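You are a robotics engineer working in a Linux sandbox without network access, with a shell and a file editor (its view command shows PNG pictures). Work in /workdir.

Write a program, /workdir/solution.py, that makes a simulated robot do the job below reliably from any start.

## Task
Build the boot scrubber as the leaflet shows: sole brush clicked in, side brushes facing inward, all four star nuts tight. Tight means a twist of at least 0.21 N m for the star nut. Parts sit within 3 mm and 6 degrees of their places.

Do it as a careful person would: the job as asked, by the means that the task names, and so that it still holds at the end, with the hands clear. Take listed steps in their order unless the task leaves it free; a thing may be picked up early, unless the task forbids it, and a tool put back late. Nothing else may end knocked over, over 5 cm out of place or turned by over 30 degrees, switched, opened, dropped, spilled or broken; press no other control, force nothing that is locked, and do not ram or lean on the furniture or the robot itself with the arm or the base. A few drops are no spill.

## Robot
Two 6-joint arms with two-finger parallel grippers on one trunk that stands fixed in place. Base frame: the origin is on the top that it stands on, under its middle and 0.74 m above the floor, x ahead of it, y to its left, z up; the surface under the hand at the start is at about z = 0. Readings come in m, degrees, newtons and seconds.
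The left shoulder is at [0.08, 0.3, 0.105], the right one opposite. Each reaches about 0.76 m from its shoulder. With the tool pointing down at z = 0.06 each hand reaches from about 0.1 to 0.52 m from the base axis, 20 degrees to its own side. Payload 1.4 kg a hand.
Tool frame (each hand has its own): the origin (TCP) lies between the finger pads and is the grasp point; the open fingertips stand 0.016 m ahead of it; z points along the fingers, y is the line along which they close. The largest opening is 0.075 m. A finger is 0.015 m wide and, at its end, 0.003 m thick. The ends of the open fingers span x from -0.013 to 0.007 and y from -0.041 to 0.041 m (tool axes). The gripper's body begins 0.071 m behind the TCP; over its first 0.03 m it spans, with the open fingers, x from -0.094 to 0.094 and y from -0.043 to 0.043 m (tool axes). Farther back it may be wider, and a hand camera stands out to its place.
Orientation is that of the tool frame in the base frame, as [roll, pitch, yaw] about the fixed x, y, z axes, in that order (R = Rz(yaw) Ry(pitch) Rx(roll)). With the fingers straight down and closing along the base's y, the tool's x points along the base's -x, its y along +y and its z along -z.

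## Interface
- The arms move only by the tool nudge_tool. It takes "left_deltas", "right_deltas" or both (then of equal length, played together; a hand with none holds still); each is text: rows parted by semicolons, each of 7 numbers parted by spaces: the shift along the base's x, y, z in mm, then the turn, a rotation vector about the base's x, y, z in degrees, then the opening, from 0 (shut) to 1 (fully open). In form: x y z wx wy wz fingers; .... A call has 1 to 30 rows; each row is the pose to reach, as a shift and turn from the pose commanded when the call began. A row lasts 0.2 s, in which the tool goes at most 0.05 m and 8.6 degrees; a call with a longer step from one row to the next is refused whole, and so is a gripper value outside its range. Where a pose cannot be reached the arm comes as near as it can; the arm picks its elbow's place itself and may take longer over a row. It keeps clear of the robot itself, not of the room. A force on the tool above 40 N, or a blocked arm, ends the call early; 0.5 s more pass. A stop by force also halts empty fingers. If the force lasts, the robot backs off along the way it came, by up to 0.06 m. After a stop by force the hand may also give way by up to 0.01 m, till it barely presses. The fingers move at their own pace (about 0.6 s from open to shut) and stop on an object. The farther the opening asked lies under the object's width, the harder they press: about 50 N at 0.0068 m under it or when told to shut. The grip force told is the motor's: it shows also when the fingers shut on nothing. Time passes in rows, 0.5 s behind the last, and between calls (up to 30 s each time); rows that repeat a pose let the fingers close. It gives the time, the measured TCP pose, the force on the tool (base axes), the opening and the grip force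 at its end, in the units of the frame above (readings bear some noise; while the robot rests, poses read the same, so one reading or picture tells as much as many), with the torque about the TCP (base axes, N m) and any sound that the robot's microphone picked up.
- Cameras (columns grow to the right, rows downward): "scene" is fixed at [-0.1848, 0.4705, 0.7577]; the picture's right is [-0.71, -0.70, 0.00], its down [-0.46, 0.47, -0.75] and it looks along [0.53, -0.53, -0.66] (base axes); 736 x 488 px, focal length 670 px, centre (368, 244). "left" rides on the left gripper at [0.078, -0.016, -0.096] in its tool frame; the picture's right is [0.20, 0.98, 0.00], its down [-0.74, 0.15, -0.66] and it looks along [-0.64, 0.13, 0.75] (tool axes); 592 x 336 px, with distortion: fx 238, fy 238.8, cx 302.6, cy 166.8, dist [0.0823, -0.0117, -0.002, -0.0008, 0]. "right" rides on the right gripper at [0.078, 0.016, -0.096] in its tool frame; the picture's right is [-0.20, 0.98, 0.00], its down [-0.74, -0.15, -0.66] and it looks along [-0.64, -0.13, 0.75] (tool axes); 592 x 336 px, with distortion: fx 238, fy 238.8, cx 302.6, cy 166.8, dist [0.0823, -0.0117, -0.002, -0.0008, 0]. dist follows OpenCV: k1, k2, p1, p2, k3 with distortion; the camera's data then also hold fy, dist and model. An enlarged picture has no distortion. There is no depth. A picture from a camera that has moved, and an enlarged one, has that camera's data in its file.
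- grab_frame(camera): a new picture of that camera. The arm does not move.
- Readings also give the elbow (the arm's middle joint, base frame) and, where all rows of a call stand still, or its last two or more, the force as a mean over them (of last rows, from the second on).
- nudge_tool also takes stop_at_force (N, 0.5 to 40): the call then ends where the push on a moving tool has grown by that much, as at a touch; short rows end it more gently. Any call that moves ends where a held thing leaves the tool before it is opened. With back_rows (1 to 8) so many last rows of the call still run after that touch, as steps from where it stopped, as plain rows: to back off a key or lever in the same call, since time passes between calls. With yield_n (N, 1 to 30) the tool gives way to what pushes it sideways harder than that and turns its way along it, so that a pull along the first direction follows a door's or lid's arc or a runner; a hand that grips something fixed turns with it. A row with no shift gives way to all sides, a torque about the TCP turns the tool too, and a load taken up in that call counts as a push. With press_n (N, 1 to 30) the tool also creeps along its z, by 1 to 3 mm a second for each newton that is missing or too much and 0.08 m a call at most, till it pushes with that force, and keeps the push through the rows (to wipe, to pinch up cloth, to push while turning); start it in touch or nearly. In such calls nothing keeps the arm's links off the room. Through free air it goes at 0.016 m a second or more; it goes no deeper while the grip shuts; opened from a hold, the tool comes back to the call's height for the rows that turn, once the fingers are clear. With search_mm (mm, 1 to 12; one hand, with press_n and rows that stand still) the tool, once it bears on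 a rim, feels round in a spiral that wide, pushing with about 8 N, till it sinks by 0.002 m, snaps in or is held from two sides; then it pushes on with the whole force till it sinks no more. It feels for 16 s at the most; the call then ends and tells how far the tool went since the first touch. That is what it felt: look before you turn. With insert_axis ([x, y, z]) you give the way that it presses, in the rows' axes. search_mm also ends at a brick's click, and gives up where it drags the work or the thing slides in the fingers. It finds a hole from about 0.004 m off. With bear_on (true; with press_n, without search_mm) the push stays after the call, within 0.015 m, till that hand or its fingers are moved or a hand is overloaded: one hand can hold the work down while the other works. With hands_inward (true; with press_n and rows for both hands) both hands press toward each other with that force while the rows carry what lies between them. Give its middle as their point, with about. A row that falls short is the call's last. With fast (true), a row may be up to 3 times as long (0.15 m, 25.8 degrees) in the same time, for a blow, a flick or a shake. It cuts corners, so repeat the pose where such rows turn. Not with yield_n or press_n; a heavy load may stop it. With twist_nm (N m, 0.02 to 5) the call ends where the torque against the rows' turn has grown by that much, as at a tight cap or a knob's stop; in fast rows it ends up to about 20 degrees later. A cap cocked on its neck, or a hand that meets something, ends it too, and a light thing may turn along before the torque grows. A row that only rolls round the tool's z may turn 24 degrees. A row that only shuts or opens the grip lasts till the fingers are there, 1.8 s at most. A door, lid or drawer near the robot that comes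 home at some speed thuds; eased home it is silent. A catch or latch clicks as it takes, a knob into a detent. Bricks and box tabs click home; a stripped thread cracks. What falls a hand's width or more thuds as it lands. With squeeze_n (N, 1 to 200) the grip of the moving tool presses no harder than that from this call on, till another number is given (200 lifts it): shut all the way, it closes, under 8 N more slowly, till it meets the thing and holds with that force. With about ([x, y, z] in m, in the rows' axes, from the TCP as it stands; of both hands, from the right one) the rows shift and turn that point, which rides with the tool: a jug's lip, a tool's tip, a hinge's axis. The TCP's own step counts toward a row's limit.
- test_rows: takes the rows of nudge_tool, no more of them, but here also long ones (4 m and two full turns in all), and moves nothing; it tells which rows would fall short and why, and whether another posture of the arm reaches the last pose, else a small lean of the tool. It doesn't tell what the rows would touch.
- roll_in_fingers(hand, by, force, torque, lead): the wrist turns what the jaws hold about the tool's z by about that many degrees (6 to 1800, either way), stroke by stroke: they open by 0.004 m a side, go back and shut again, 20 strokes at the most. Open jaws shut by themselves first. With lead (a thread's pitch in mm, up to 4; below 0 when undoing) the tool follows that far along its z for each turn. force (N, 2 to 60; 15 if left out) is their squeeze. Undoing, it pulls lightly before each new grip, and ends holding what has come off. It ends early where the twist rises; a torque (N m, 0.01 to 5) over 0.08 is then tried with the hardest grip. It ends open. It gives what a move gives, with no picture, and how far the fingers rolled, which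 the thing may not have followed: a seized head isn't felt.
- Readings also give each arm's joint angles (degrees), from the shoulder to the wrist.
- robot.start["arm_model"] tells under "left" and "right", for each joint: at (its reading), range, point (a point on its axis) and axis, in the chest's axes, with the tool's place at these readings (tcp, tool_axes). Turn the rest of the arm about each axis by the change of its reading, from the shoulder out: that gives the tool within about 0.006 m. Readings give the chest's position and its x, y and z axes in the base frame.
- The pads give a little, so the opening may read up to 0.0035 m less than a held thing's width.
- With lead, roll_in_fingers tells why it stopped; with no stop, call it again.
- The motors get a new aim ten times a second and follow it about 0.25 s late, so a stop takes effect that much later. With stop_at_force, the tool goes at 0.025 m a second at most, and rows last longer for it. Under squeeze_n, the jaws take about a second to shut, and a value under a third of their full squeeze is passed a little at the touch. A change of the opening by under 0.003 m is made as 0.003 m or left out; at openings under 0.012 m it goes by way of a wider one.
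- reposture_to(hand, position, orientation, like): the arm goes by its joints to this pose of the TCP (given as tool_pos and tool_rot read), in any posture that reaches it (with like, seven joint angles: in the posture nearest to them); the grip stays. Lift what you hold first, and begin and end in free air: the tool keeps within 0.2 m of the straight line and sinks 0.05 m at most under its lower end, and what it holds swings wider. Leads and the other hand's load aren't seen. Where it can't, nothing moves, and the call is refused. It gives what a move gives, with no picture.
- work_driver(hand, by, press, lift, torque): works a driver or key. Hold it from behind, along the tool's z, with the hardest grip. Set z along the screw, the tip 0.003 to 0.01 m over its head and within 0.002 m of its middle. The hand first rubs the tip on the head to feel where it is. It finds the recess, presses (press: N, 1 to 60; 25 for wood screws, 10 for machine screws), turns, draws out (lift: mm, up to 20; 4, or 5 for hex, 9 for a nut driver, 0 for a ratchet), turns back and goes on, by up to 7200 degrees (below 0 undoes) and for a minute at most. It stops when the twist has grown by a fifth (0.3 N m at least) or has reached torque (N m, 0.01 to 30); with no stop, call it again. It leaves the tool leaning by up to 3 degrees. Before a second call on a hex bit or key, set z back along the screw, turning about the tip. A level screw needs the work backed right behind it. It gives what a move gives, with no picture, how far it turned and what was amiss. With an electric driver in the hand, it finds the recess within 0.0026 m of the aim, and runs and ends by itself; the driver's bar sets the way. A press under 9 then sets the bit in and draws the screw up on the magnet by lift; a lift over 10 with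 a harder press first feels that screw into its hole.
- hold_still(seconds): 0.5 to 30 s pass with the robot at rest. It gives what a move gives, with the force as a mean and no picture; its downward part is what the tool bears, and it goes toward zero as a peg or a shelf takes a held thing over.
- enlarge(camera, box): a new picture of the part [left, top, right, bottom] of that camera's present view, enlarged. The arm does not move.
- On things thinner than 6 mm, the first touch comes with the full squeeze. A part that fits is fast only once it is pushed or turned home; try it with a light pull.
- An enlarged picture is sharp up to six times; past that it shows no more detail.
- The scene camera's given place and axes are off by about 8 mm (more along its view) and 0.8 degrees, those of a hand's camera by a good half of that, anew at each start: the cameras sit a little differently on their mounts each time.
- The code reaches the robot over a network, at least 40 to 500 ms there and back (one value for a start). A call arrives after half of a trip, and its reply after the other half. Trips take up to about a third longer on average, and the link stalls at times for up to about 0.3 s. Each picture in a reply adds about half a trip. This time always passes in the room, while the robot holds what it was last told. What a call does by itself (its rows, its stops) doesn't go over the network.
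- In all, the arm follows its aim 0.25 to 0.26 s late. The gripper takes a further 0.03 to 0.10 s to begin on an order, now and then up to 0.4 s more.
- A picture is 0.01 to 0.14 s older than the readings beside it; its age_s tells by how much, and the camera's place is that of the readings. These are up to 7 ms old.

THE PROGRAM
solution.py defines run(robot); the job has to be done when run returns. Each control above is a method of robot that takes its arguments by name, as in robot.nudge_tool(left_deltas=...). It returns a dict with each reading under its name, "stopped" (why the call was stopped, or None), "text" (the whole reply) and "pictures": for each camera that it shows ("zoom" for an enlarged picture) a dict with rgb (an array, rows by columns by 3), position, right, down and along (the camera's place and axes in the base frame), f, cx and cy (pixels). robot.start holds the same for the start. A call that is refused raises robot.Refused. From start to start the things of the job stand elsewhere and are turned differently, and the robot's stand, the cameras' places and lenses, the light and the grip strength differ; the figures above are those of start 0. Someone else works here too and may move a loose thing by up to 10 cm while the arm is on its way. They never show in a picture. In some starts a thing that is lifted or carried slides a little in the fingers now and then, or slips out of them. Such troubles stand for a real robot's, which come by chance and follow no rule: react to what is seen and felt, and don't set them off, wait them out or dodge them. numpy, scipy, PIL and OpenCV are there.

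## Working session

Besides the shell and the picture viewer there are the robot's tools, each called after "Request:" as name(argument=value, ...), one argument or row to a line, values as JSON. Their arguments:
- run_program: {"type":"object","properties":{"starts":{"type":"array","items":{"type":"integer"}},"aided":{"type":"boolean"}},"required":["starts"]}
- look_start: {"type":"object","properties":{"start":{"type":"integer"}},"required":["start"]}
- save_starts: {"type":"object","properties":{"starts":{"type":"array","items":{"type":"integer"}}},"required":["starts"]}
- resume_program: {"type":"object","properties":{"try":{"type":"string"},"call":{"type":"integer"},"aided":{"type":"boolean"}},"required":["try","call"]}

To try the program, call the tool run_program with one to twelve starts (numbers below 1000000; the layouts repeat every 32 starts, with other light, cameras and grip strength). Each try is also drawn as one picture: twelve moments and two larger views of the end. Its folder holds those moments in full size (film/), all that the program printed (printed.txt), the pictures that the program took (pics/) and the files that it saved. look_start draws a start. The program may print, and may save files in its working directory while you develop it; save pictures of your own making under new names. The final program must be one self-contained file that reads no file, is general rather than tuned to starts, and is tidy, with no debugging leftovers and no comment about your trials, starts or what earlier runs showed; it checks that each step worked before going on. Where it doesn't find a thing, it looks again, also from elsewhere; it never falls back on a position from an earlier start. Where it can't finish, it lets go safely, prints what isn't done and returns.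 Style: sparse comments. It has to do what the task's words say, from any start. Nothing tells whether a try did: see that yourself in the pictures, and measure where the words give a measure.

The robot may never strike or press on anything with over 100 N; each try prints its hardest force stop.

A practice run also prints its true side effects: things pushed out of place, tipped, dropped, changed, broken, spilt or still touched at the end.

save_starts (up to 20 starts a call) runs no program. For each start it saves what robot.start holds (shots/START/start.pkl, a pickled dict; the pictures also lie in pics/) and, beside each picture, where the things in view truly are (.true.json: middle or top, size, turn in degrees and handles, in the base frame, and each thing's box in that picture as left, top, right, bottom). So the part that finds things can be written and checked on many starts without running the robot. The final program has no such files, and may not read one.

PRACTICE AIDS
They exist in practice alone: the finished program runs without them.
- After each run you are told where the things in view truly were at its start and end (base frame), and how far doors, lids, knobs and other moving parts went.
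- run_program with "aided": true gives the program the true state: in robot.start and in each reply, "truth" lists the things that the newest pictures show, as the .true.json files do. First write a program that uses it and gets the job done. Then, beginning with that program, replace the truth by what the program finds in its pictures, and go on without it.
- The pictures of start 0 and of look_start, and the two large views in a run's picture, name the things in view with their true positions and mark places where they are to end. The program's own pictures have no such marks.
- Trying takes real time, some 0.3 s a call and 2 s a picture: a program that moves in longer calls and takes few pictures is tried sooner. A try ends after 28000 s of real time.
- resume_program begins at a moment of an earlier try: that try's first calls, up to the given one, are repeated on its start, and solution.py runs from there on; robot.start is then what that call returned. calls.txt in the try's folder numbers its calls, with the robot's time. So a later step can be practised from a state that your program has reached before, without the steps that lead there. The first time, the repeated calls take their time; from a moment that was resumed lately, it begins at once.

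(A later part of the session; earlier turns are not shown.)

```bash
cd /workdir && cat src/a_kin.py src/b_vis.py
```

```text
"""Builds the boot scrubber: sole brush, scraper bar, spacer sleeves, side brushes, star nuts."""
from collections import namedtuple
from contextlib import suppress
from copy import copy
from functools import lru_cache, partial
from itertools import islice, permutations

import cv2
import numpy as np
from scipy.linalg import block_diag
from scipy.spatial import ConvexHull
from scipy.spatial.distance import cdist
from scipy.spatial.transform import Rotation

HANDS = ("left", "right")
UP = np.array([0.0, 0.0, 1.0])
DEG = np.pi / 180


def rot(v):
    return cv2.Rodrigues(np.asarray(v, float))[0]


def rotvec(R):
    v = np.array([R[2, 1] - R[1, 2], R[0, 2] - R[2, 0], R[1, 0] - R[0, 1]]) / 2
    sin, cos = np.linalg.norm(v), (np.trace(R) - 1) / 2
    return v * np.arctan2(sin, cos) / max(sin, 1e-12) if cos > -0.9 else Rotation.from_matrix(R).as_rotvec()


def rz(a):
    c, s = np.cos(a), np.sin(a)
    return np.array([[c, -s, 0], [s, c, 0], [0, 0, 1.0]])


def ry(a):
    c, s = np.cos(a), np.sin(a)
    return np.array([[c, 0, s], [0, 1.0, 0], [-s, 0, c]])


def rx(a):
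    c, s = np.cos(a), np.sin(a)
    return np.array([[1.0, 0, 0], [0, c, -s], [0, s, c]])


def pose(R=None, p=(0, 0, 0)):
    T = np.eye(4)
    if R is not None:
        T[:3, :3] = R
    T[:3, 3] = p
    return T


def inv(T):
    return pose(T[:3, :3].T, -T[:3, :3].T @ T[:3, 3])


def apply(T, P):
    return np.asarray(P, float) @ T[:3, :3].T + T[:3, 3]


def unit(v):
    v = np.asarray(v, float)
    return v / (np.linalg.norm(v, axis=-1, keepdims=True) + 1e-12)


def wrap(a):
    return (a + np.pi) % (2 * np.pi) - np.pi


def ramp(x, a, b):
    return np.clip((x - a) / (b - a), 0, 1)


def twist(x):
    return pose(rot(x[3:6]), x[:3])


def untwist(T):
    return np.r_[T[:3, 3], rotvec(T[:3, :3])]


def shifted(T, d):
    return pose(T[:3, :3], T[:3, 3] + d)


def backed(T, d):
    return shifted(T, -d * T[:3, 2])


def between(A, B, u):
    return pose(rot(u * rotvec(B[:3, :3] @ A[:3, :3].T)) @ A[:3, :3], A[:3, 3] + u * (B[:3, 3] - A[:3, 3]))


def apart(A, B):
    """Distance and angle between two poses."""
    cos = (np.sum(A[:3, :3] * B[:3, :3]) - 1) / 2
    return np.linalg.norm(A[:3, 3] - B[:3, 3]), np.arccos(np.clip(cos, -1, 1))


def yaw_of(T):
    return np.arctan2(T[1, 0] - T[0, 1], T[0, 0] + T[1, 1])


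# ---------------------------------------------------------------- arm geometry

BASE = {"left": np.array([0.06, 0.3, 0.105]), "right": np.array([0.06, -0.3, 0.105])}
Q_LOW = np.radians([-148, -88, 22, -88, -88, -118])
Q_HIGH = np.radians([148, 118, 175, 88, 88, 118])
FLANGE = np.array([[0, 0, 1.0], [0, 1, 0], [-1, 0, 0]])
FORE = np.hypot(0.245, 0.06)
FORE_TILT = np.arctan2(0.06, 0.245)


def chain(hand, q):
    """Tool pose, and the point and axis of each joint."""
    R1 = rz(q[0])
    R2 = R1 @ ry(q[1])
    R3 = R1 @ ry(q[1] + q[2] - np.pi / 2)
    R4 = R1 @ ry(q[1] + q[2] + q[3] - np.pi / 2)
    R6 = R4 @ rz(q[4]) @ rx(q[5])
    shoulder = BASE[hand] + R1[:, 0] * 0.02
    elbow = shoulder + R2[:, 2] * 0.264
    wrist = elbow + R3 @ [0.245, 0, 0.06]
    centre = wrist + R4[:, 0] * 0.074
    T = pose(R6 @ FLANGE, centre + R6 @ [0.1663, 0, -0.044])
    points = np.array([BASE[hand], shoulder, elbow, wrist, centre, centre])
    return T, points, np.array([UP, R1[:, 1], R1[:, 1], R1[:, 1], R4[:, 2], R6[:, 0]])


def fk(hand, q):
    return chain(hand, q)[0]


def ik(hand, T):
    """Joint angles for a tool pose, limits unchecked; None beyond the arm's length."""
    R6 = T[:3, :3] @ FLANGE.T
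    w = T[:3, 3] - R6 @ [0.1663, 0, -0.044] - BASE[hand]
    q1 = np.arctan2(w[1], w[0])
    A = rz(-q1) @ R6
    q5 = np.arcsin(np.clip(A[1, 0], -1, 1))
    pitch = np.arctan2(-A[2, 0], A[0, 0])
    q6 = np.arctan2(-A[1, 2], A[1, 1])
    r = np.hypot(w[0], w[1]) - 0.02 - 0.074 * np.cos(pitch)
    z = w[2] + 0.074 * np.sin(pitch)
    d = np.hypot(r, z)
    if not 0.05 < d < 0.264 + FORE - 1e-4:
        return None
    q2 = np.arctan2(r, z) - np.arccos((0.264 ** 2 + d * d - FORE ** 2) / (2 * 0.264 * d))
    q3 = np.pi + FORE_TILT - np.arccos((0.264 ** 2 + FORE ** 2 - d * d) / (2 * 0.264 * FORE))
    return np.array([q1, q2, q3, wrap(pitch - q2 - q3 + np.pi / 2), q5, q6])


def margin(q):
    """Degrees to the nearest joint limit."""
    return -90.0 if q is None else float(np.degrees(min((q - Q_LOW).min(), (Q_HIGH - q).min())))


def bearing(hand, point):
    return np.arctan2(*(point - BASE[hand])[1::-1])


def read_pose(reply, hand):
    R = Rotation.from_euler("xyz", reply[hand + "_tool_rot"], degrees=True).as_matrix()
    return pose(R, reply[hand + "_tool_pos"])


def tool_down(heading, lean=0.0):
    """Fingers down, the camera behind them as seen along heading, the tips leaning toward heading."""
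    return rz(heading) @ ry(np.pi / 2 - lean) @ FLANGE


# ---------------------------------------------------------------- pictures and shapes

GREEN, WOOD, DARK, METAL, HOLE = range(5)


def sample(img, uv):
    flat = np.ascontiguousarray(uv.reshape(-1, 2), np.float32)
    grid = np.pad(flat, ((0, -len(flat) % 512), (0, 0))).reshape(-1, 512, 2)
    out = cv2.remap(img, grid, None, cv2.INTER_LINEAR, borderMode=cv2.BORDER_REPLICATE)
    return out.reshape(-1, *img.shape[2:])[:len(flat)].reshape(uv.shape[:-1] + img.shape[2:])


def grey_balance(rgb):
    """Channel gains that make the table neutral."""
    px = cv2.blur(rgb, (5, 5))[::3, ::3].reshape(-1, 3).astype(np.float32) + 4
    px = px[(px.mean(1) > 70) & (px.max(1) < 250)]
    log = np.log(px) - np.log(px).mean(1, keepdims=True)
    mid = np.zeros(3)
    for width in (0.1, 0.07, 0.05, 0.035, 0.025, 0.025):
        w = np.exp(-0.5 * ((log - mid) ** 2).sum(1) / width ** 2) + 1e-12
        mid = w @ log / w.sum()
    return np.exp(-mid).astype(np.float32)


class View:
    """A picture with its lens; T is the camera's pose, hides are shapes (with poses) in the way."""

    def __init__(self, pic, gains):
        axes = np.array([pic["right"], pic["down"], pic["along"]], float).T
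        u, _, vt = np.linalg.svd(axes)
        self.T = pose(u @ vt, pic["position"])
        self.f = np.array([pic["f"], pic.get("fy", pic["f"])], float)
        self.c = np.array([pic["cx"], pic["cy"]], float) - 0.5
        self.dist = np.array(pic["dist"], float) if "dist" in pic else None
        self.rgb, self.gains = pic["rgb"], gains
        self.size = np.array(self.rgb.shape[1::-1])
        self.hides, self.free = [], None

    @lru_cache(maxsize=8)
    def maps(self):
        """Smoothed colour, and how much each pixel looks like each material."""
        img = cv2.GaussianBlur(self.rgb.astype(np.float32) * self.gains, (0, 0), 0.8)
        r, g, b = cv2.split(np.log(img + 6))
        green = ramp(g - np.maximum(r, b * 0.5 + r * 0.5), 0.03, 0.09) * ramp(img[..., 1] - img[..., 0], 2, 5)
        wood = ramp(r - b, 0.2, 0.4) * ramp(g - b, 0.08, 0.2)
        dark = ramp(img.mean(2), 145, 105) * (1 - green) * (1 - wood)
        return img, cv2.merge([green, wood, dark])

    def pixels(self, Pc):
        xy = Pc[..., :2] / np.maximum(Pc[..., 2:], 1e-4)
        if self.dist is not None:
            k1, k2, p1, p2, k3 = self.dist
            x, y = xy[..., 0], xy[..., 1]
            r2 = np.minimum(x * x + y * y, 3.0)
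            k = 1 + r2 * (k1 + r2 * (k2 + r2 * k3))
            xy = np.stack([x * k + 2 * p1 * x * y + p2 * (r2 + 2 * x * x),
                           y * k + p1 * (r2 + 2 * y * y) + 2 * p2 * x * y], -1)
        return xy * self.f + self.c

    def project(self, P):
        return self.pixels(apply(inv(self.T), P))

    def rays(self, uv):
        xy = (np.asarray(uv, float) - self.c) / self.f
        if self.dist is not None:
            xy = cv2.undistortPoints(xy.reshape(-1, 1, 2), np.eye(3), self.dist).reshape(xy.shape)
        return np.concatenate([xy, np.ones_like(xy[..., :1])], -1) @ self.T[:3, :3].T

    def on_plane(self, uv, z):
        d = self.rays(uv)
        return self.T[:3, 3] + d * ((z - self.T[2, 3]) / np.minimum(d[..., 2:], -1e-3))

    def inside(self, uv, border=3):
        return ((uv > border) & (uv < self.size - 1 - border)).all(-1)


def ring(r, n=40, centre=(0, 0)):
    a = np.arange(n) * 2 * np.pi / n
    return np.c_[np.cos(a), np.sin(a)] * np.reshape(r, (-1, 1)) + centre


def rect(x0, x1, y0, y1):
    (x0, x1), (y0, y1) = sorted((x0, x1)), sorted((y0, y1))
    return np.array([[x0, y0], [x1, y0], [x1, y1], [x0, y1]], float)


def rounded(hx, hy, r):
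    a = np.linspace(0, np.pi / 2, 9)
    return np.vstack([np.c_[np.cos(a + k * np.pi / 2), np.sin(a + k * np.pi / 2)] * r + [sx * (hx - r), sy * (hy - r)]
                      for k, (sx, sy) in enumerate(((1, 1), (-1, 1), (-1, -1), (1, -1)))])


class Shape:
    """Edge samples and convex solids of a thing; the builders take mm."""

    def __init__(self, step=3.0):
        self.step = step
        self.rows, self.solids, self.hulls, self.cores = [], [], [], np.zeros((0, 3))

    def edge(self, a, b, n1, n2, smooth, stuff, weight):
        n = max(1, round(np.linalg.norm(b - a) / self.step))
        for u in (np.arange(n) + 0.5) / n if weight else ():
            self.rows.append([*(a + (b - a) * u) / 1000, *unit(b - a), *n1, *n2, smooth, stuff, weight])

    def solid(self, points, shrink=0.3):
        points = np.array(points, float) / 1000
        planes = ConvexHull(points).equations
        planes = planes[np.unique(planes.round(5), axis=0, return_index=True)[1]]
        self.solids.append((planes, shrink / 1000))
        self.hulls.append(points)
        return self

    def prism(self, poly, z0, z1, stuff, top=1.0, side=1.0, foot=1.0, shrink=0.3):
        nxt = np.roll(poly, -1, 0)
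        normals = np.c_[unit((nxt - poly)[:, ::-1] * [1, -1]), np.zeros(len(poly))]
        for i, (a, b, n) in enumerate(zip(poly, nxt, normals)):
            self.edge(np.r_[a, z1], np.r_[b, z1], UP, n, 0, stuff, top)
            self.edge(np.r_[b, z0], np.r_[a, z0], -UP, n, 0, stuff, foot)
            self.edge(np.r_[a, z0], np.r_[a, z1], normals[i - 1], n, len(poly) > 8, stuff, side)
        hull = poly[np.unique((poly @ ring(1, 16).T + 1e-6 * poly @ ring(1, 16)[:, ::-1].T).argmax(0))]
        hull = poly if len(poly) <= 8 else hull
        return self.solid([[*p, z] for p in hull for z in (z0, z1)], shrink)

    def bore(self, centre, r, z, facing=1, weight=1.5):
        poly = ring(r, 20, centre)[::facing]
        for a, b in zip(poly, np.roll(poly, -1, 0)):
            self.edge(np.r_[a, z], np.r_[b, z], UP * facing, np.zeros(3), 0, HOLE, weight)
        return self

    def core(self, look, xs, ys, zs):
        """Inner points that have this look from any side."""
        self.look, self.cores = look, np.array([[x, y, z] for x in xs for y in ys for z in zs]) / 1000
        return self

    def done(self):
        rows = np.array(self.rows).reshape(-1, 15)
        self.P, self.D, self.n1, self.n2 = (rows[:, i:i + 3] for i in (0, 3, 6, 9))
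        self.smooth, self.stuff, self.weight = rows[:, 12] > 0, rows[:, 13].astype(int), rows[:, 14]
        self.corners = np.vstack(self.hulls)
        self.low, self.high = self.corners.min(0), self.corners.max(0)
        self.middle = (self.low + self.high) / 2
        self.boxes = np.array([[h.min(0), h.max(0)] for h in self.hulls])
        return self

    def gap(self, T, balls, within=0.03):
        """The least distance from this shape at pose T to some balls, told up to within."""
        P, r = apply(inv(T), balls[:, :3]), balls[:, 3]
        near = (np.maximum(self.low - P, P - self.high).max(1) - r) < within
        P, r, least = P[near], r[near], within
        for (planes, _), (low, high) in zip(self.solids, self.boxes) if len(P) else ():
            boxed = np.linalg.norm(np.maximum(np.maximum(low - P, P - high), 0), axis=1)
            near = boxed - r < least
            if near.any():
                d = (P[near] @ planes[:, :3].T + planes[:, 3]).max(1)
                least = min(least, (np.where(d > 0, np.maximum(d, boxed[near]), d) - r[near]).min())
        return least

    def blocks(self, eye, P):
        """Which of the points P this shape hides from eye (both in its own frame)."""
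        hit = np.zeros(len(P), bool)
        for planes, shrink in self.solids:
            at = planes[:, :3] @ eye + planes[:, 3] + shrink
            slope = (P - eye) @ planes[:, :3].T
            t = -at / np.where(np.abs(slope) < 1e-12, 1e-12, slope)
            enter = np.where(slope < 0, t, 0).max(1)
            leave = np.where(slope >= 0, t, 1).min(1)
            hit |= np.maximum(enter, 0) < np.minimum(leave, 1)
        return hit

    def seen_from(self, eye):
        """Indices of the visible samples, their tangents with the solid on the left, and which are outlines."""
        a = ((eye - self.P) * self.n1).sum(1) > 0
        b = ((eye - self.P) * self.n2).sum(1) > 0
        i = np.flatnonzero(np.where(self.smooth, a != b, a | b))
        i = i[~self.blocks(eye, self.P[i])]
        return i, self.D[i] * np.where(a[i], 1, -1)[:, None], (a != b)[i]


def joined(parts):
    """One shape made of several, each given with its pose and the weight of its edges."""
    s = Shape()
    for part, T, weight in parts:
        turned = [v @ T[:3, :3].T for v in (part.D, part.n1, part.n2)]
        rows = np.column_stack([apply(T, part.P), *turned, part.smooth, part.stuff, part.weight * weight])
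        s.rows += list(rows[rows[:, -1] > 0])
        s.solids += [(planes @ inv(T), shrink) for planes, shrink in part.solids]
        s.hulls += [apply(T, hull) for hull in part.hulls]
    return s.done()


def blackness(view, uv):
    light = ramp(sample(view.maps()[0], uv).mean(-1), 90, 55)
    return light * (1 - sample(view.maps()[1], uv)[..., GREEN])


def woodiness(view, uv):
    return np.maximum(sample(view.maps()[1], uv)[..., WOOD], blackness(view, uv))


def hidden(view, P, hides):
    out = np.zeros(len(P), bool)
    for shape, T in hides:
        G = inv(T)
        eye, middle = apply(G, view.T[:3, 3]), shape.middle
        Q = apply(G, P)
        d = unit(Q - eye)
        close = np.linalg.norm(np.cross(middle - eye, d), axis=1) < np.linalg.norm(shape.high - middle) + 0.003
        close &= ~out
        if close.any():
            out[close] = shape.blocks(eye, Q[close])
    return out


def edge_profiles(view, shape, T, reach, hides=()):
    """Edge strength along the normals of a shape at pose T."""
    M = inv(view.T) @ T
    i, D, outline = shape.seen_from(inv(M)[:3, 3])
    Pc = apply(M, shape.P[i])
    uv = view.pixels(Pc)
    keep = (Pc[:, 2] > 0.02) & view.inside(uv)
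    if view.free is not None and keep.any():
        keep &= sample(view.free, uv) > 0.5
    keep[keep] = ~hidden(view, apply(T, shape.P[i[keep]]), [*view.hides, *hides])
    i, D, outline, Pc, uv = i[keep], D[keep], outline[keep], Pc[keep], uv[keep]
    if not len(i):
        return None
    along = unit(view.pixels(Pc + 1e-4 * D @ M[:3, :3].T) - uv)
    out = along[:, ::-1] * [-1, 1]
    img, stuffs = view.maps()
    at = uv[:, None] + out[:, None] * np.arange(-reach - 4, reach + 5)[:, None]
    colour = sum(sample(img, at + along[:, None] * s) for s in (-1.5, 0, 1.5)) / 3
    grad = (colour[:, 4:-2] - colour[:, 2:-4]) / (colour[:, 3:-3].mean(2, keepdims=True) * 0.5 + 60)
    sharp = np.sqrt((grad ** 2).sum(2) + 3 * ((grad - grad.mean(2, keepdims=True)) ** 2).sum(2))
    stuff = shape.stuff[i]
    like = np.take_along_axis(sample(stuffs, at), np.minimum(stuff, DARK)[:, None, None], 2)[..., 0]
    inner, outer = like[:, :-6], like[:, 6:]
    trust = np.where(outline[:, None], inner * (1 - 0.6 * outer), 0.6 * inner * outer)
    trust[stuff == METAL] = 0.8
    trust[stuff == HOLE] = 1
    trust *= (grad.mean(2) > 0) | ~((stuff == HOLE) | (stuff == DARK) & outline)[:, None]
    trust *= view.inside(at[:, 3:-3], 1)
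    return dict(i=i, uv=uv, out=out, sharp=sharp, trust=trust)


def match_edges(view, shape, T, reach, hides=()):
    """For each visible sample of the shape, the nearest convincing edge."""
    e = edge_profiles(view, shape, T, reach, hides)
    if e is None:
        return None
    s = e["sharp"]
    mid = s[:, 1:-1]
    offsets = np.arange(-reach, reach + 1)
    worth = mid / (mid + 0.12) * ramp(mid, 0.025, 0.07) * e["trust"][:, 1:-1] * (mid >= s[:, :-2]) * (mid > s[:, 2:])
    k = (worth * np.exp(-0.7 * (offsets / reach) ** 2)).argmax(1)
    n = np.arange(len(k))
    a, b, c = s[n, k], s[n, k + 1], s[n, k + 2]
    shift = offsets[k] + np.clip(0.5 * (a - c) / np.minimum(a - 2 * b + c, -1e-6), -0.5, 0.5)
    return dict(P=shape.P[e["i"]], uv=e["uv"] + e["out"] * shift[:, None], out=e["out"],
                worth=worth[n, k], weight=shape.weight[e["i"]])


def filling(view, shape, T, hides):
    """How fully a shape's inner points look as they should, from 0 to 1."""
    P = apply(T, shape.cores)
    Pc = apply(inv(view.T), P)
    uv = view.pixels(Pc)
    shown = (Pc[:, 2] > 0.02) & view.inside(uv) & ~hidden(view, P, [*view.hides, *hides])
    return ramp(shape.look(view, uv[shown]).mean(), 0.3, 0.85) if shown.sum() > 2 else 1.0


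class Fit:
    """Fits a shape's pose to the edges in some views, from a guess T with the given spread (in its own frame).

    reaches are the search ranges in metres, round by round. support is the share of edges that were found.
    """

    def __init__(self, views, shape, T, spread, reaches, hides=(), start=None):
        spread = np.asarray(spread, float)
        prior = np.linalg.inv(spread) if spread.ndim == 2 else np.diag(spread ** -2)
        x = np.zeros(6) if start is None else np.array(start, float)
        self.T, self.x, self.info, self.support, self.count = T @ twist(x), x, np.zeros((6, 6)), 0.0, 0
        for reach in reaches:
            parts = [p for p in (self.rows(v, shape, reach, hides) for v in views) if p is not None]
            if not parts:
                self.support = 0.0
                break
            r, J, scale, weight, worth = (np.concatenate(c) for c in zip(*parts))
            dx = np.zeros(6)
            for shrink in (2.0, 1.4, 1.0, 0.8, 0.7, 0.7):
                w = weight * worth / (1 + ((r + J @ dx) / (scale * shrink)) ** 2) ** 2 / (1.5 * scale) ** 2
                self.info = (J.T * w) @ J
                dx = -np.linalg.solve(prior + self.info, prior @ self.x + (J.T * w) @ r)
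            self.T = self.T @ twist(dx)
            self.x = untwist(inv(T) @ self.T)
            near = np.exp(-0.5 * ((r + J @ dx) / np.maximum(scale, 1.2)) ** 2)
            self.support = float((weight * ramp(worth, 0, 0.3) * near).sum() / (weight.sum() + 10))
            self.count = len(r)
        self.cov = np.linalg.inv(prior + self.info)
        if len(shape.cores):
            self.support *= np.mean([filling(view, shape, self.T, hides) for view in views])

    def rows(self, view, shape, reach, hides):
        M = inv(view.T) @ self.T
        depth = max(np.linalg.norm(apply(M, shape.middle)), 0.08)
        px = int(np.clip(reach * view.f[0] / depth, 3, 60))
        m = match_edges(view, shape, self.T, px, hides)
        if m is None:
            return None
        moved = np.array([apply(M @ twist(d), m["P"]) for d in np.vstack([np.zeros(6), np.eye(6) * 1e-5])])
        r = ((view.pixels(moved) - m["uv"]) * m["out"]).sum(2)
        return r[0], (r[1:] - r[0]).T / 1e-5, np.full(len(r[0]), max(0.35 * px, 0.9)), m["weight"], m["worth"]


def best_fit(starts, *args):
    return max((Fit(*args, start=x) for x in starts), key=lambda fit: fit.support)
```

```bash
cd /workdir && cat src/c_parts.py src/d_cal.py
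```

```text
# ---------------------------------------------------------------- the parts (mm)

PLATE, STUD_TOP, MID_Y, SLOT_Y = 15.0, 115.0, 14.5, -93.5
STUDS = [(a * 96.0, MID_Y + b * 62.0) for a in (-1, 1) for b in (-1, 1)]


def frame_shape():
    s = Shape(4).prism(rounded(124.45, 112.0, 17.7), PLATE - 10.6, PLATE, GREEN, foot=0.5)
    for at in STUDS:
        s.prism(ring(3.9, 24, at), PLATE, STUD_TOP - 1.3, METAL, top=0, foot=0)
        s.prism(ring(2.9, 12, at), STUD_TOP - 1.3, STUD_TOP - 0.3, METAL, side=0, foot=0)
    for a in (-1, 1):
        for b in (-1, 1):
            s.prism(rect(a * 27.6, a * 31, MID_Y + b * 50, MID_Y + b * 80.7), PLATE, PLATE + 4.8, GREEN, .5, .5, .5)
            s.prism(rect(a * 65, a * 80.5, SLOT_Y + b * 3, SLOT_Y + b * 8.9), PLATE, PLATE + 24, GREEN, .6, .6, .6)
        s.prism(rect(-27.6, 27.6, MID_Y + a * 80.7, MID_Y + a * 84.2), PLATE, PLATE + 4.8, GREEN, .5, .5, .5)
        s.prism(rect(a * 80.5, a * 87.8, SLOT_Y - 8.9, SLOT_Y + 8.9), PLATE, PLATE + 24, GREEN, .6, .6, .6)
    return s.done()


def sole_shape():
    s = Shape().prism(rect(-27, 27, -80, 80), 0, 17.5, WOOD)
    s.prism(rect(-23, 23, -60, 60), 17.5, 46, DARK, 0, 0, 0, shrink=-1.5)
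    return s.core(blackness, (-15, 15), range(-50, 51, 20), [38]).done()


def side_shape():
    s = Shape().prism(rect(-26, -2, -88, 88), 0, 44, WOOD).prism(rect(-2, 26, -80, 80), 3, 41, WOOD, 0, 0, 0)
    for y in (-62, 62):
        s.bore((-14, y), 4.8, 44).bore((-14, y), 4.8, 0, -1)
    return s.core(woodiness, [14], range(-65, 66, 13), (12, 32)).done()


def stand_shape(bar):
    s = Shape().prism(rect(-65, 65, -30, 30), 0, 8.5, WOOD)
    if bar:
        s.prism(rect(-80, 80, -2.5, 2.5), 8.5, 53.5, METAL, foot=0)
    for a in (-1, 1):
        for b in (-1, 1):
            s.prism(rect(a * 40, a * 60, b * 3.6, b * 16), 8.5, 24.5, WOOD)
    return s.done()


def nut_shape():
    a = np.arange(56) * 2 * np.pi / 56
    star = ring(13.75 + 1.76 * np.cos(7 * a) + 0.15 * np.cos(14 * a), 56)
    s = Shape(1.5).prism(star, 5.6, 17.5, DARK, side=0.4, foot=0.7, shrink=0.8).prism(ring(8.5, 24), 0, 5.6, DARK, top=0)
    return s.bore((0, 0), 4.25, 17.5).bore((0, 0), 4.25, 0, -1, 1).done()


def board_shape():
    s = Shape(5).prism(rect(-210, 210, -27.5, 27.5), 0, 8.5, WOOD)
    for k in range(8):
        s.prism(ring(3.45, 12, ((k - 3.5) * 50, 0)), 8.5, 19.5, WOOD, 0.5, 0.3, 0)
    return s.core(woodiness, (-200, -185, 185, 200), (-18, 18), [6]).done()


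def leaflet_shape():
    s = Shape(8).solid([[x, y, z] for x in (-220, 220) for y, z in ((0, 0), (193, 0), (134, 265))], 5)
    face = np.array([[-210, 0, 0], [210, 0, 0], [210, 134, 265], [-210, 134, 265]])
    for a, b in zip(face, np.roll(face, -1, 0)):
        s.edge(a, b, unit([0, -265, 134]), np.zeros(3), 0, METAL, 1)
    return s.done()


SHAPES = {
    "frame": frame_shape(),
    "sole brush": sole_shape(),
    "scraper bar": Shape().prism(rect(-80, 80, -2.5, 2.5), 0, 45, METAL).done(),
    "sleeve": Shape(1.5).prism(ring(9.0), 0, 38, METAL).bore((0, 0), 4.4, 38).bore((0, 0), 4.4, 0, -1).done(),
    "side brush": side_shape(),
    "nut": nut_shape(),
    "stand": stand_shape(False),
    "stand and bar": stand_shape(True),
    "board": board_shape(),
    "leaflet": leaflet_shape(),
    "wall": Shape().prism(rect(-1500, 1500, 0, 300), 0, 1500, WOOD, 0, 0, 0).done(),
}


def fixtures(guard=0, side=0):
    """The robot's own mounts and its camera pole, with the room that it keeps round them and round a parked arm."""
    s = Shape().prism(ring(48 + guard / 3, 12), 0, 35 + guard / 3, METAL, 0, 0, 0)
    s.solid([[x + dx, y, z] for x, y in ring(30 + guard * 0.7, 8) for dx, z in ((0, 30), (-160, 543))])
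    for y in (-300, 300):
        s.prism(ring(50 + guard, 12, (60, y)), 0, 150 + guard, METAL, 0, 0, 0)
        s.prism(rect(20, 100, y - 100, y + 100), 0, 8, METAL, 0, 0, 0)
    if side:
        s.solid([[x + 60, y + side * at, z] for x, y in ring(94, 12) for at, z in ((322, 90), (262, 440))])
    return s.done()


def finger_shape(side):
    """One finger in the tool's frame when shut, a little larger than life."""
    cuts = ((18, -14, 7, 4), (-46, -60, 7, 29), (-70, -95, 7, 29))
    return Shape().solid([[x, side * y, z] for z, x0, x1, t in cuts for x in (x0, x1) for y in (0, t)], -1).done()


def finger_outline():
    """The outlines of the open fingers, as their camera sees them."""
    line = np.array([[7.29, 18.87, -42], [7.14, 7.27, -14], [6.84, 4.74, 1], [6.81, 2.1, 15],
                     [4, 0, 13.73], [-3.99, 0, 13.61], [-15.19, -0.14, 1], [-39.08, 1.38, -26]]) + [0, 37.45, 0]
    s = Shape(1.5).solid(np.eye(4)[:, :3])
    for points in (line, line[::-1] * [1, -1, 1]):
        for k in (0, 1, 2, 4, 5, 6):
            s.edge(points[k], points[k + 1], np.array([0.6, 0, -0.8]), np.zeros(3), 0, HOLE, 1)
    return s.done()


def finger_balls():
    balls = []
    for z in (12, 7, 1, -6, -14, -23, -33, -44, -56):
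        r = max(np.interp(-z, [-15, -1, 14, 42, 48], [3, 5, 8, 20, 27]) / 2, 2.5)
        back = np.interp(-z, [-14, -1, 26, 39, 49], [-5, -16, -44, -66, -95])
        balls += [[x, r - 0.5, z, r] for x in np.linspace(back + r, 7 - r, int((7 - back) / (1.6 * r)) + 1)]
    return np.array(balls) / 1000


def filled(low, high):
    """Balls that roughly fill a box."""
    r = min((high - low).min() / 2, 0.009)
    axes = [np.linspace(a + r, b - r, int((b - a - 2 * r) / 0.016) + 2) for a, b in zip(low, high)]
    P = np.unique(np.stack(np.meshgrid(*axes), -1).reshape(-1, 3).round(5), axis=0)
    return np.c_[P, np.full(len(P), r)]


def placed(T, balls):
    return np.c_[apply(T, balls[:, :3]), balls[:, 3]]


def ball_gap(A, B):
    return (cdist(A[:, :3], B[:, :3]) - A[:, 3:] - B[:, 3]).min()


FIXTURES = fixtures()
GUARDED = {"left": fixtures(20, -1), "right": fixtures(20, 1)}
LIMB = Shape().prism(ring(45, 6), -45, 310, METAL, 0, 0, 0).done()
FINGERS = {side: finger_shape(side) for side in (-1, 1)}
FINGER_BALLS, FINGER_OUTLINE = finger_balls(), finger_outline()
PALM = Shape().prism(rect(-95, 8, -60, 60), -190, -60, DARK, 0, 0, 0).done()
PALM_BALLS = np.array([[x, y, -80, 19] for x in (-76, -45, -14) for y in (-36, -12, 12, 36)]
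                      + [[-44, 0, z, r] for z, r in ((-112, 34), (-145, 38), (-175, 42))]
                      + [[x, 15, -121 + x * 0.2, 11] for x in (0, 18, 36, 54)] + [[85, 17.5, -104, 25]]) / 1000
BALLS = {kind: filled(SHAPES[kind].low, SHAPES[kind].high) for kind in ("scraper bar", "sleeve", "side brush", "nut")}
BALLS["sole brush"] = np.vstack([filled(*box) for box in SHAPES["sole brush"].boxes])


class Thing:
    def __init__(self, kind, T):
        self.kind, self.shape, self.T = kind, SHAPES[kind], T
        self.goal, self.seat, self.place = None, None, None
        self.checked, self.tight, self.turned = False, False, 0.0

    def middle(self):
        return apply(self.T, self.shape.middle)


def mm(x, y, z, turn=0.0):
    return pose(rz(turn * DEG), np.array([x, y, z]) / 1000)


def grips(heading, leans, best, height, along=0, pad=0):
    """Tool poses on a part, each with a cost; height is that of the lowest fingertip."""
    out = []
    for lean in np.radians(leans):
        z = height + 14.5 * np.cos(lean) + max(7 * np.sin(lean), -7 * np.sin(lean))
        at = rz(heading * DEG) @ [-along - pad * np.sin(lean), 0, z] / 1000
        out.append((pose(tool_down(heading * DEG, lean), at), abs(lean / DEG - best) / 25))
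    return out


def turns(n):
    return [pose(rz(2 * np.pi * k / n)) for k in range(n)]


GRIPS = {
    "sole brush": grips(90, range(-20, 41, 10), 10, 3, 21),
    "scraper bar": grips(0, range(-20, 46, 10), 15, 17, 21),
    "sleeve": grips(0, range(-20, 51, 10), 20, 14),
    "side brush": sum((grips(a, range(-30, 41, 10), 10, 11) for a in (90, -90)), []),
    "nut": grips(0, (-20, -10, 0, 5, 10, 15, 20, 25, 30, 35, 40, 45), 10, 4, 1.5, 10),
}
ALIKE = {"sole brush": turns(2), "scraper bar": turns(2), "sleeve": turns(18), "side brush": turns(1), "nut": turns(14)}
FLIPS = {kind: pose(rx(np.pi), UP * SHAPES[kind].high[2]) for kind in ("scraper bar", "sleeve", "side brush")}
LIKES = {kind: same + [S @ FLIPS[kind] for S in same if kind in FLIPS] for kind, same in ALIKE.items()}
ROUND = ("sleeve", "nut")
LONG = ("sole brush", "scraper bar", "side brush")
WEIGHT = {"sole brush": 1.7, "scraper bar": 2.8, "sleeve": 0.3, "side brush": 1.8, "nut": 0.2}
SEATS = {
    "sole brush": [mm(0, MID_Y, PLATE + 1.3)],
    "scraper bar": [mm(0, SLOT_Y, PLATE)],
    "sleeve": [mm(x, y, PLATE + 0.5) for x, y in STUDS],
    "side brush": [mm(-82, MID_Y, PLATE + 38.8), mm(82, MID_Y, PLATE + 38.8, 180)],
    "nut": [mm(x, y, PLATE + 82.3) for x, y in STUDS],
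}
ENTRY = {"sole brush": 0.004, "scraper bar": 0.024, "sleeve": 0.1, "side brush": 0.062, "nut": 0.018}
LIFTS = {"sleeve": (0, 0.015, 0.03), "nut": (0.008,)}


# ---------------------------------------------------------------- calibration

PLAY = np.radians([-0.13, -0.04, 0, -0.03, -0.07, -0.07])
SLOP = np.radians([0.06, 0.04, 0.04, 0.07, 0.07, 0.07])


def adjoint(T):
    R, (x, y, z) = T[:3, :3], T[:3, 3]
    return np.block([[R, np.array([[0, -z, y], [z, 0, -x], [-y, x, 0]]) @ R], [np.zeros((3, 3)), R]])


def levers(q):
    fore = FORE * np.cos(q[1] + q[2] - np.pi / 2 - FORE_TILT)
    return np.array([0.264 * np.sin(q[1]) + 0.75 * fore, fore])


class Calibration:
    """The errors of the cameras and arms, from sightings of landmarks.

    Each arm has joint offsets (6), a base shift (3), a camera mount error (6), sag (2) and a base tilt (2).
    Each landmark has a place (x, y, yaw), known by its index in x; the frame's is 0.
    """

    SLOT = {"scene": 3, "left": 9, "right": 28}

    def __init__(self, start):
        self.scene = View(start["pictures"]["scene"], 1).T
        self.mount = {h: inv(read_pose(start, h)) @ View(start["pictures"][h], 1).T for h in HANDS}
        arm = np.r_[np.radians([0.8, 0.8, 0.8, 4, 1.5, 4]), [0.011] * 3, 0.0025, 0.0025, 0.006, [0.3 * DEG] * 3,
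                    0.012, 0.017, [0.25 * DEG] * 2]
        self.cov = np.diag(np.r_[0.05, 0.05, 0.2, 0.006, 0.006, 0.012, [0.6 * DEG] * 3, arm, arm] ** 2)
        self.x = np.r_[np.zeros(9), np.tile(np.r_[np.zeros(15), 0.017, 0.03, 0, -0.85 * DEG], 2)]
        self.sightings = []
        self.settle()

    def settle(self):
        """Folds the sightings so far into the prior."""
        self.mean, self.prior, self.sightings = self.x.copy(), np.linalg.inv(self.cov), []

    def new_landmark(self, place):
        self.x = np.r_[self.x, place[:2, 3], yaw_of(place)]
        self.mean = np.r_[self.mean, self.x[-3:]]
        self.cov = block_diag(self.cov, np.diag([0.008, 0.008, 0.03]) ** 2)
        self.prior = block_diag(self.prior, np.diag([2500, 2500, 100]))
        return len(self.x) - 3

    def loosen(self, spread, place=None):
        """Allows for the frame having shifted."""
        if place is not None:
            self.x[:3] = *place[:2, 3], yaw_of(place)
        self.cov[:3, :3] += np.diag([spread, spread, spread * 8]) ** 2
        self.settle()

    def sight_fingers(self, hand, views):
        """Finds how a hand's camera sits, from its pictures of the open fingers."""
        k = slice(self.SLOT[hand] + 9, self.SLOT[hand] + 15)
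        A = adjoint(self.mount[hand])
        for view in views:
            view.T, view.hides = self.mount[hand], []
        fit = best_fit([A[:, 2] * d for d in np.arange(-3, 4) * 0.006], views, FINGER_OUTLINE, np.eye(4),
                       A @ self.cov[k, k] @ A.T, [0.008, 0.005, 0.003, 0.002, 0.001, 0.001, 0.001])
        if fit.support > 0.5:
            self.mount[hand] = inv(fit.T) @ self.mount[hand]
            self.cov[k, k] = np.diag(np.r_[0.0002, 0.0002, 0.0006, [0.08 * DEG] * 3] ** 2)
            self.settle()
        return fit

    def place(self, mark=0):
        return pose(rz(self.x[mark + 2]), [*self.x[mark:mark + 2], 0])

    def errors(self, hand):
        return self.x[self.SLOT[hand]:][:19]

    def true_joints(self, hand, q):
        p = self.errors(hand)
        return q + p[:6] + np.r_[0, p[15:17] * levers(q), 0, 0, 0]

    def base(self, hand):
        p = self.errors(hand)
        R = rx(p[17]) @ ry(p[18])
        return pose(R, BASE[hand] - R @ BASE[hand] + p[6:9])

    def chain(self, hand, q):
        """The true tool pose, joint points and joint axes at these readings."""
        B, (T, points, axes) = self.base(hand), chain(hand, self.true_joints(hand, q))
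        return B @ T, apply(B, points), axes @ B[:3, :3].T

    def tool(self, hand, q):
        return self.base(hand) @ fk(hand, self.true_joints(hand, q))

    def joints(self, hand, T):
        """The readings at which the tool truly is at T."""
        q = ik(hand, inv(self.base(hand)) @ T)
        return None if q is None else 2 * q - self.true_joints(hand, q)

    def eye(self, hand):
        return self.mount[hand] @ twist(self.errors(hand)[9:15])

    def camera(self, name, q=None):
        """A camera's pose, how it moves with the parameters, and its unexplained spread (twists in the room)."""
        J, k = np.zeros((6, len(self.x))), self.SLOT[name]
        if name == "scene":
            C = self.scene @ twist(self.x[3:9])
            J[:, 3:9] = adjoint(C)
            return C, J, np.zeros((6, 6))
        T, points, axes = self.chain(name, q)
        C, joints = T @ self.eye(name), np.c_[np.cross(points, axes), axes].T
        foot = adjoint(pose(None, points[0]))
        J[:, k:k + 19] = np.c_[joints, foot[:, :3], adjoint(C), joints[:, 1:3] * levers(q), foot[:, 3:5]]
        return C, J, joints * SLOP ** 2 @ joints.T

    def expected(self, name, q, mark=0):
        """A landmark's pose in a camera, how it moves with the parameters and its unexplained spread."""
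        C, J, slop = self.camera(name, q)
        F = self.place(mark)
        A = adjoint(inv(F))
        J = -A @ J
        J[:2, mark:mark + 2], J[5, mark + 2] = F[:2, :2].T, 1
        rough = [0.0007] * 3 + [0.012, 0.012, 0.003] if mark else [0.00015] * 3 + [0.0007] * 3
        return inv(C) @ F, J, A @ slop @ A.T + np.diag(rough) ** 2

    def spread(self, name, q, mark=0):
        _, J, noise = self.expected(name, q, mark)
        return J @ self.cov @ J.T + noise

    def add(self, name, q, M, info, mark=0):
        self.sightings.append((name, q, mark, M, np.linalg.inv(info + np.eye(6) * 25)))
        for softness in (400, 100, 25):
            H, g = self.prior.copy(), self.prior @ (self.x - self.mean)
            for name, q, mark, M, cov in self.sightings:
                expected, J, noise = self.expected(name, q, mark)
                r, W = untwist(inv(M) @ expected), np.linalg.inv(cov + noise)
                if softness < 400 or M is not self.sightings[-1][3]:
                    W = W / (1 + r @ W @ r / softness)
                H += J.T @ W @ J
                g += J.T @ W @ r
            self.cov = np.linalg.inv(H)
            self.x = self.x - self.cov @ g
```

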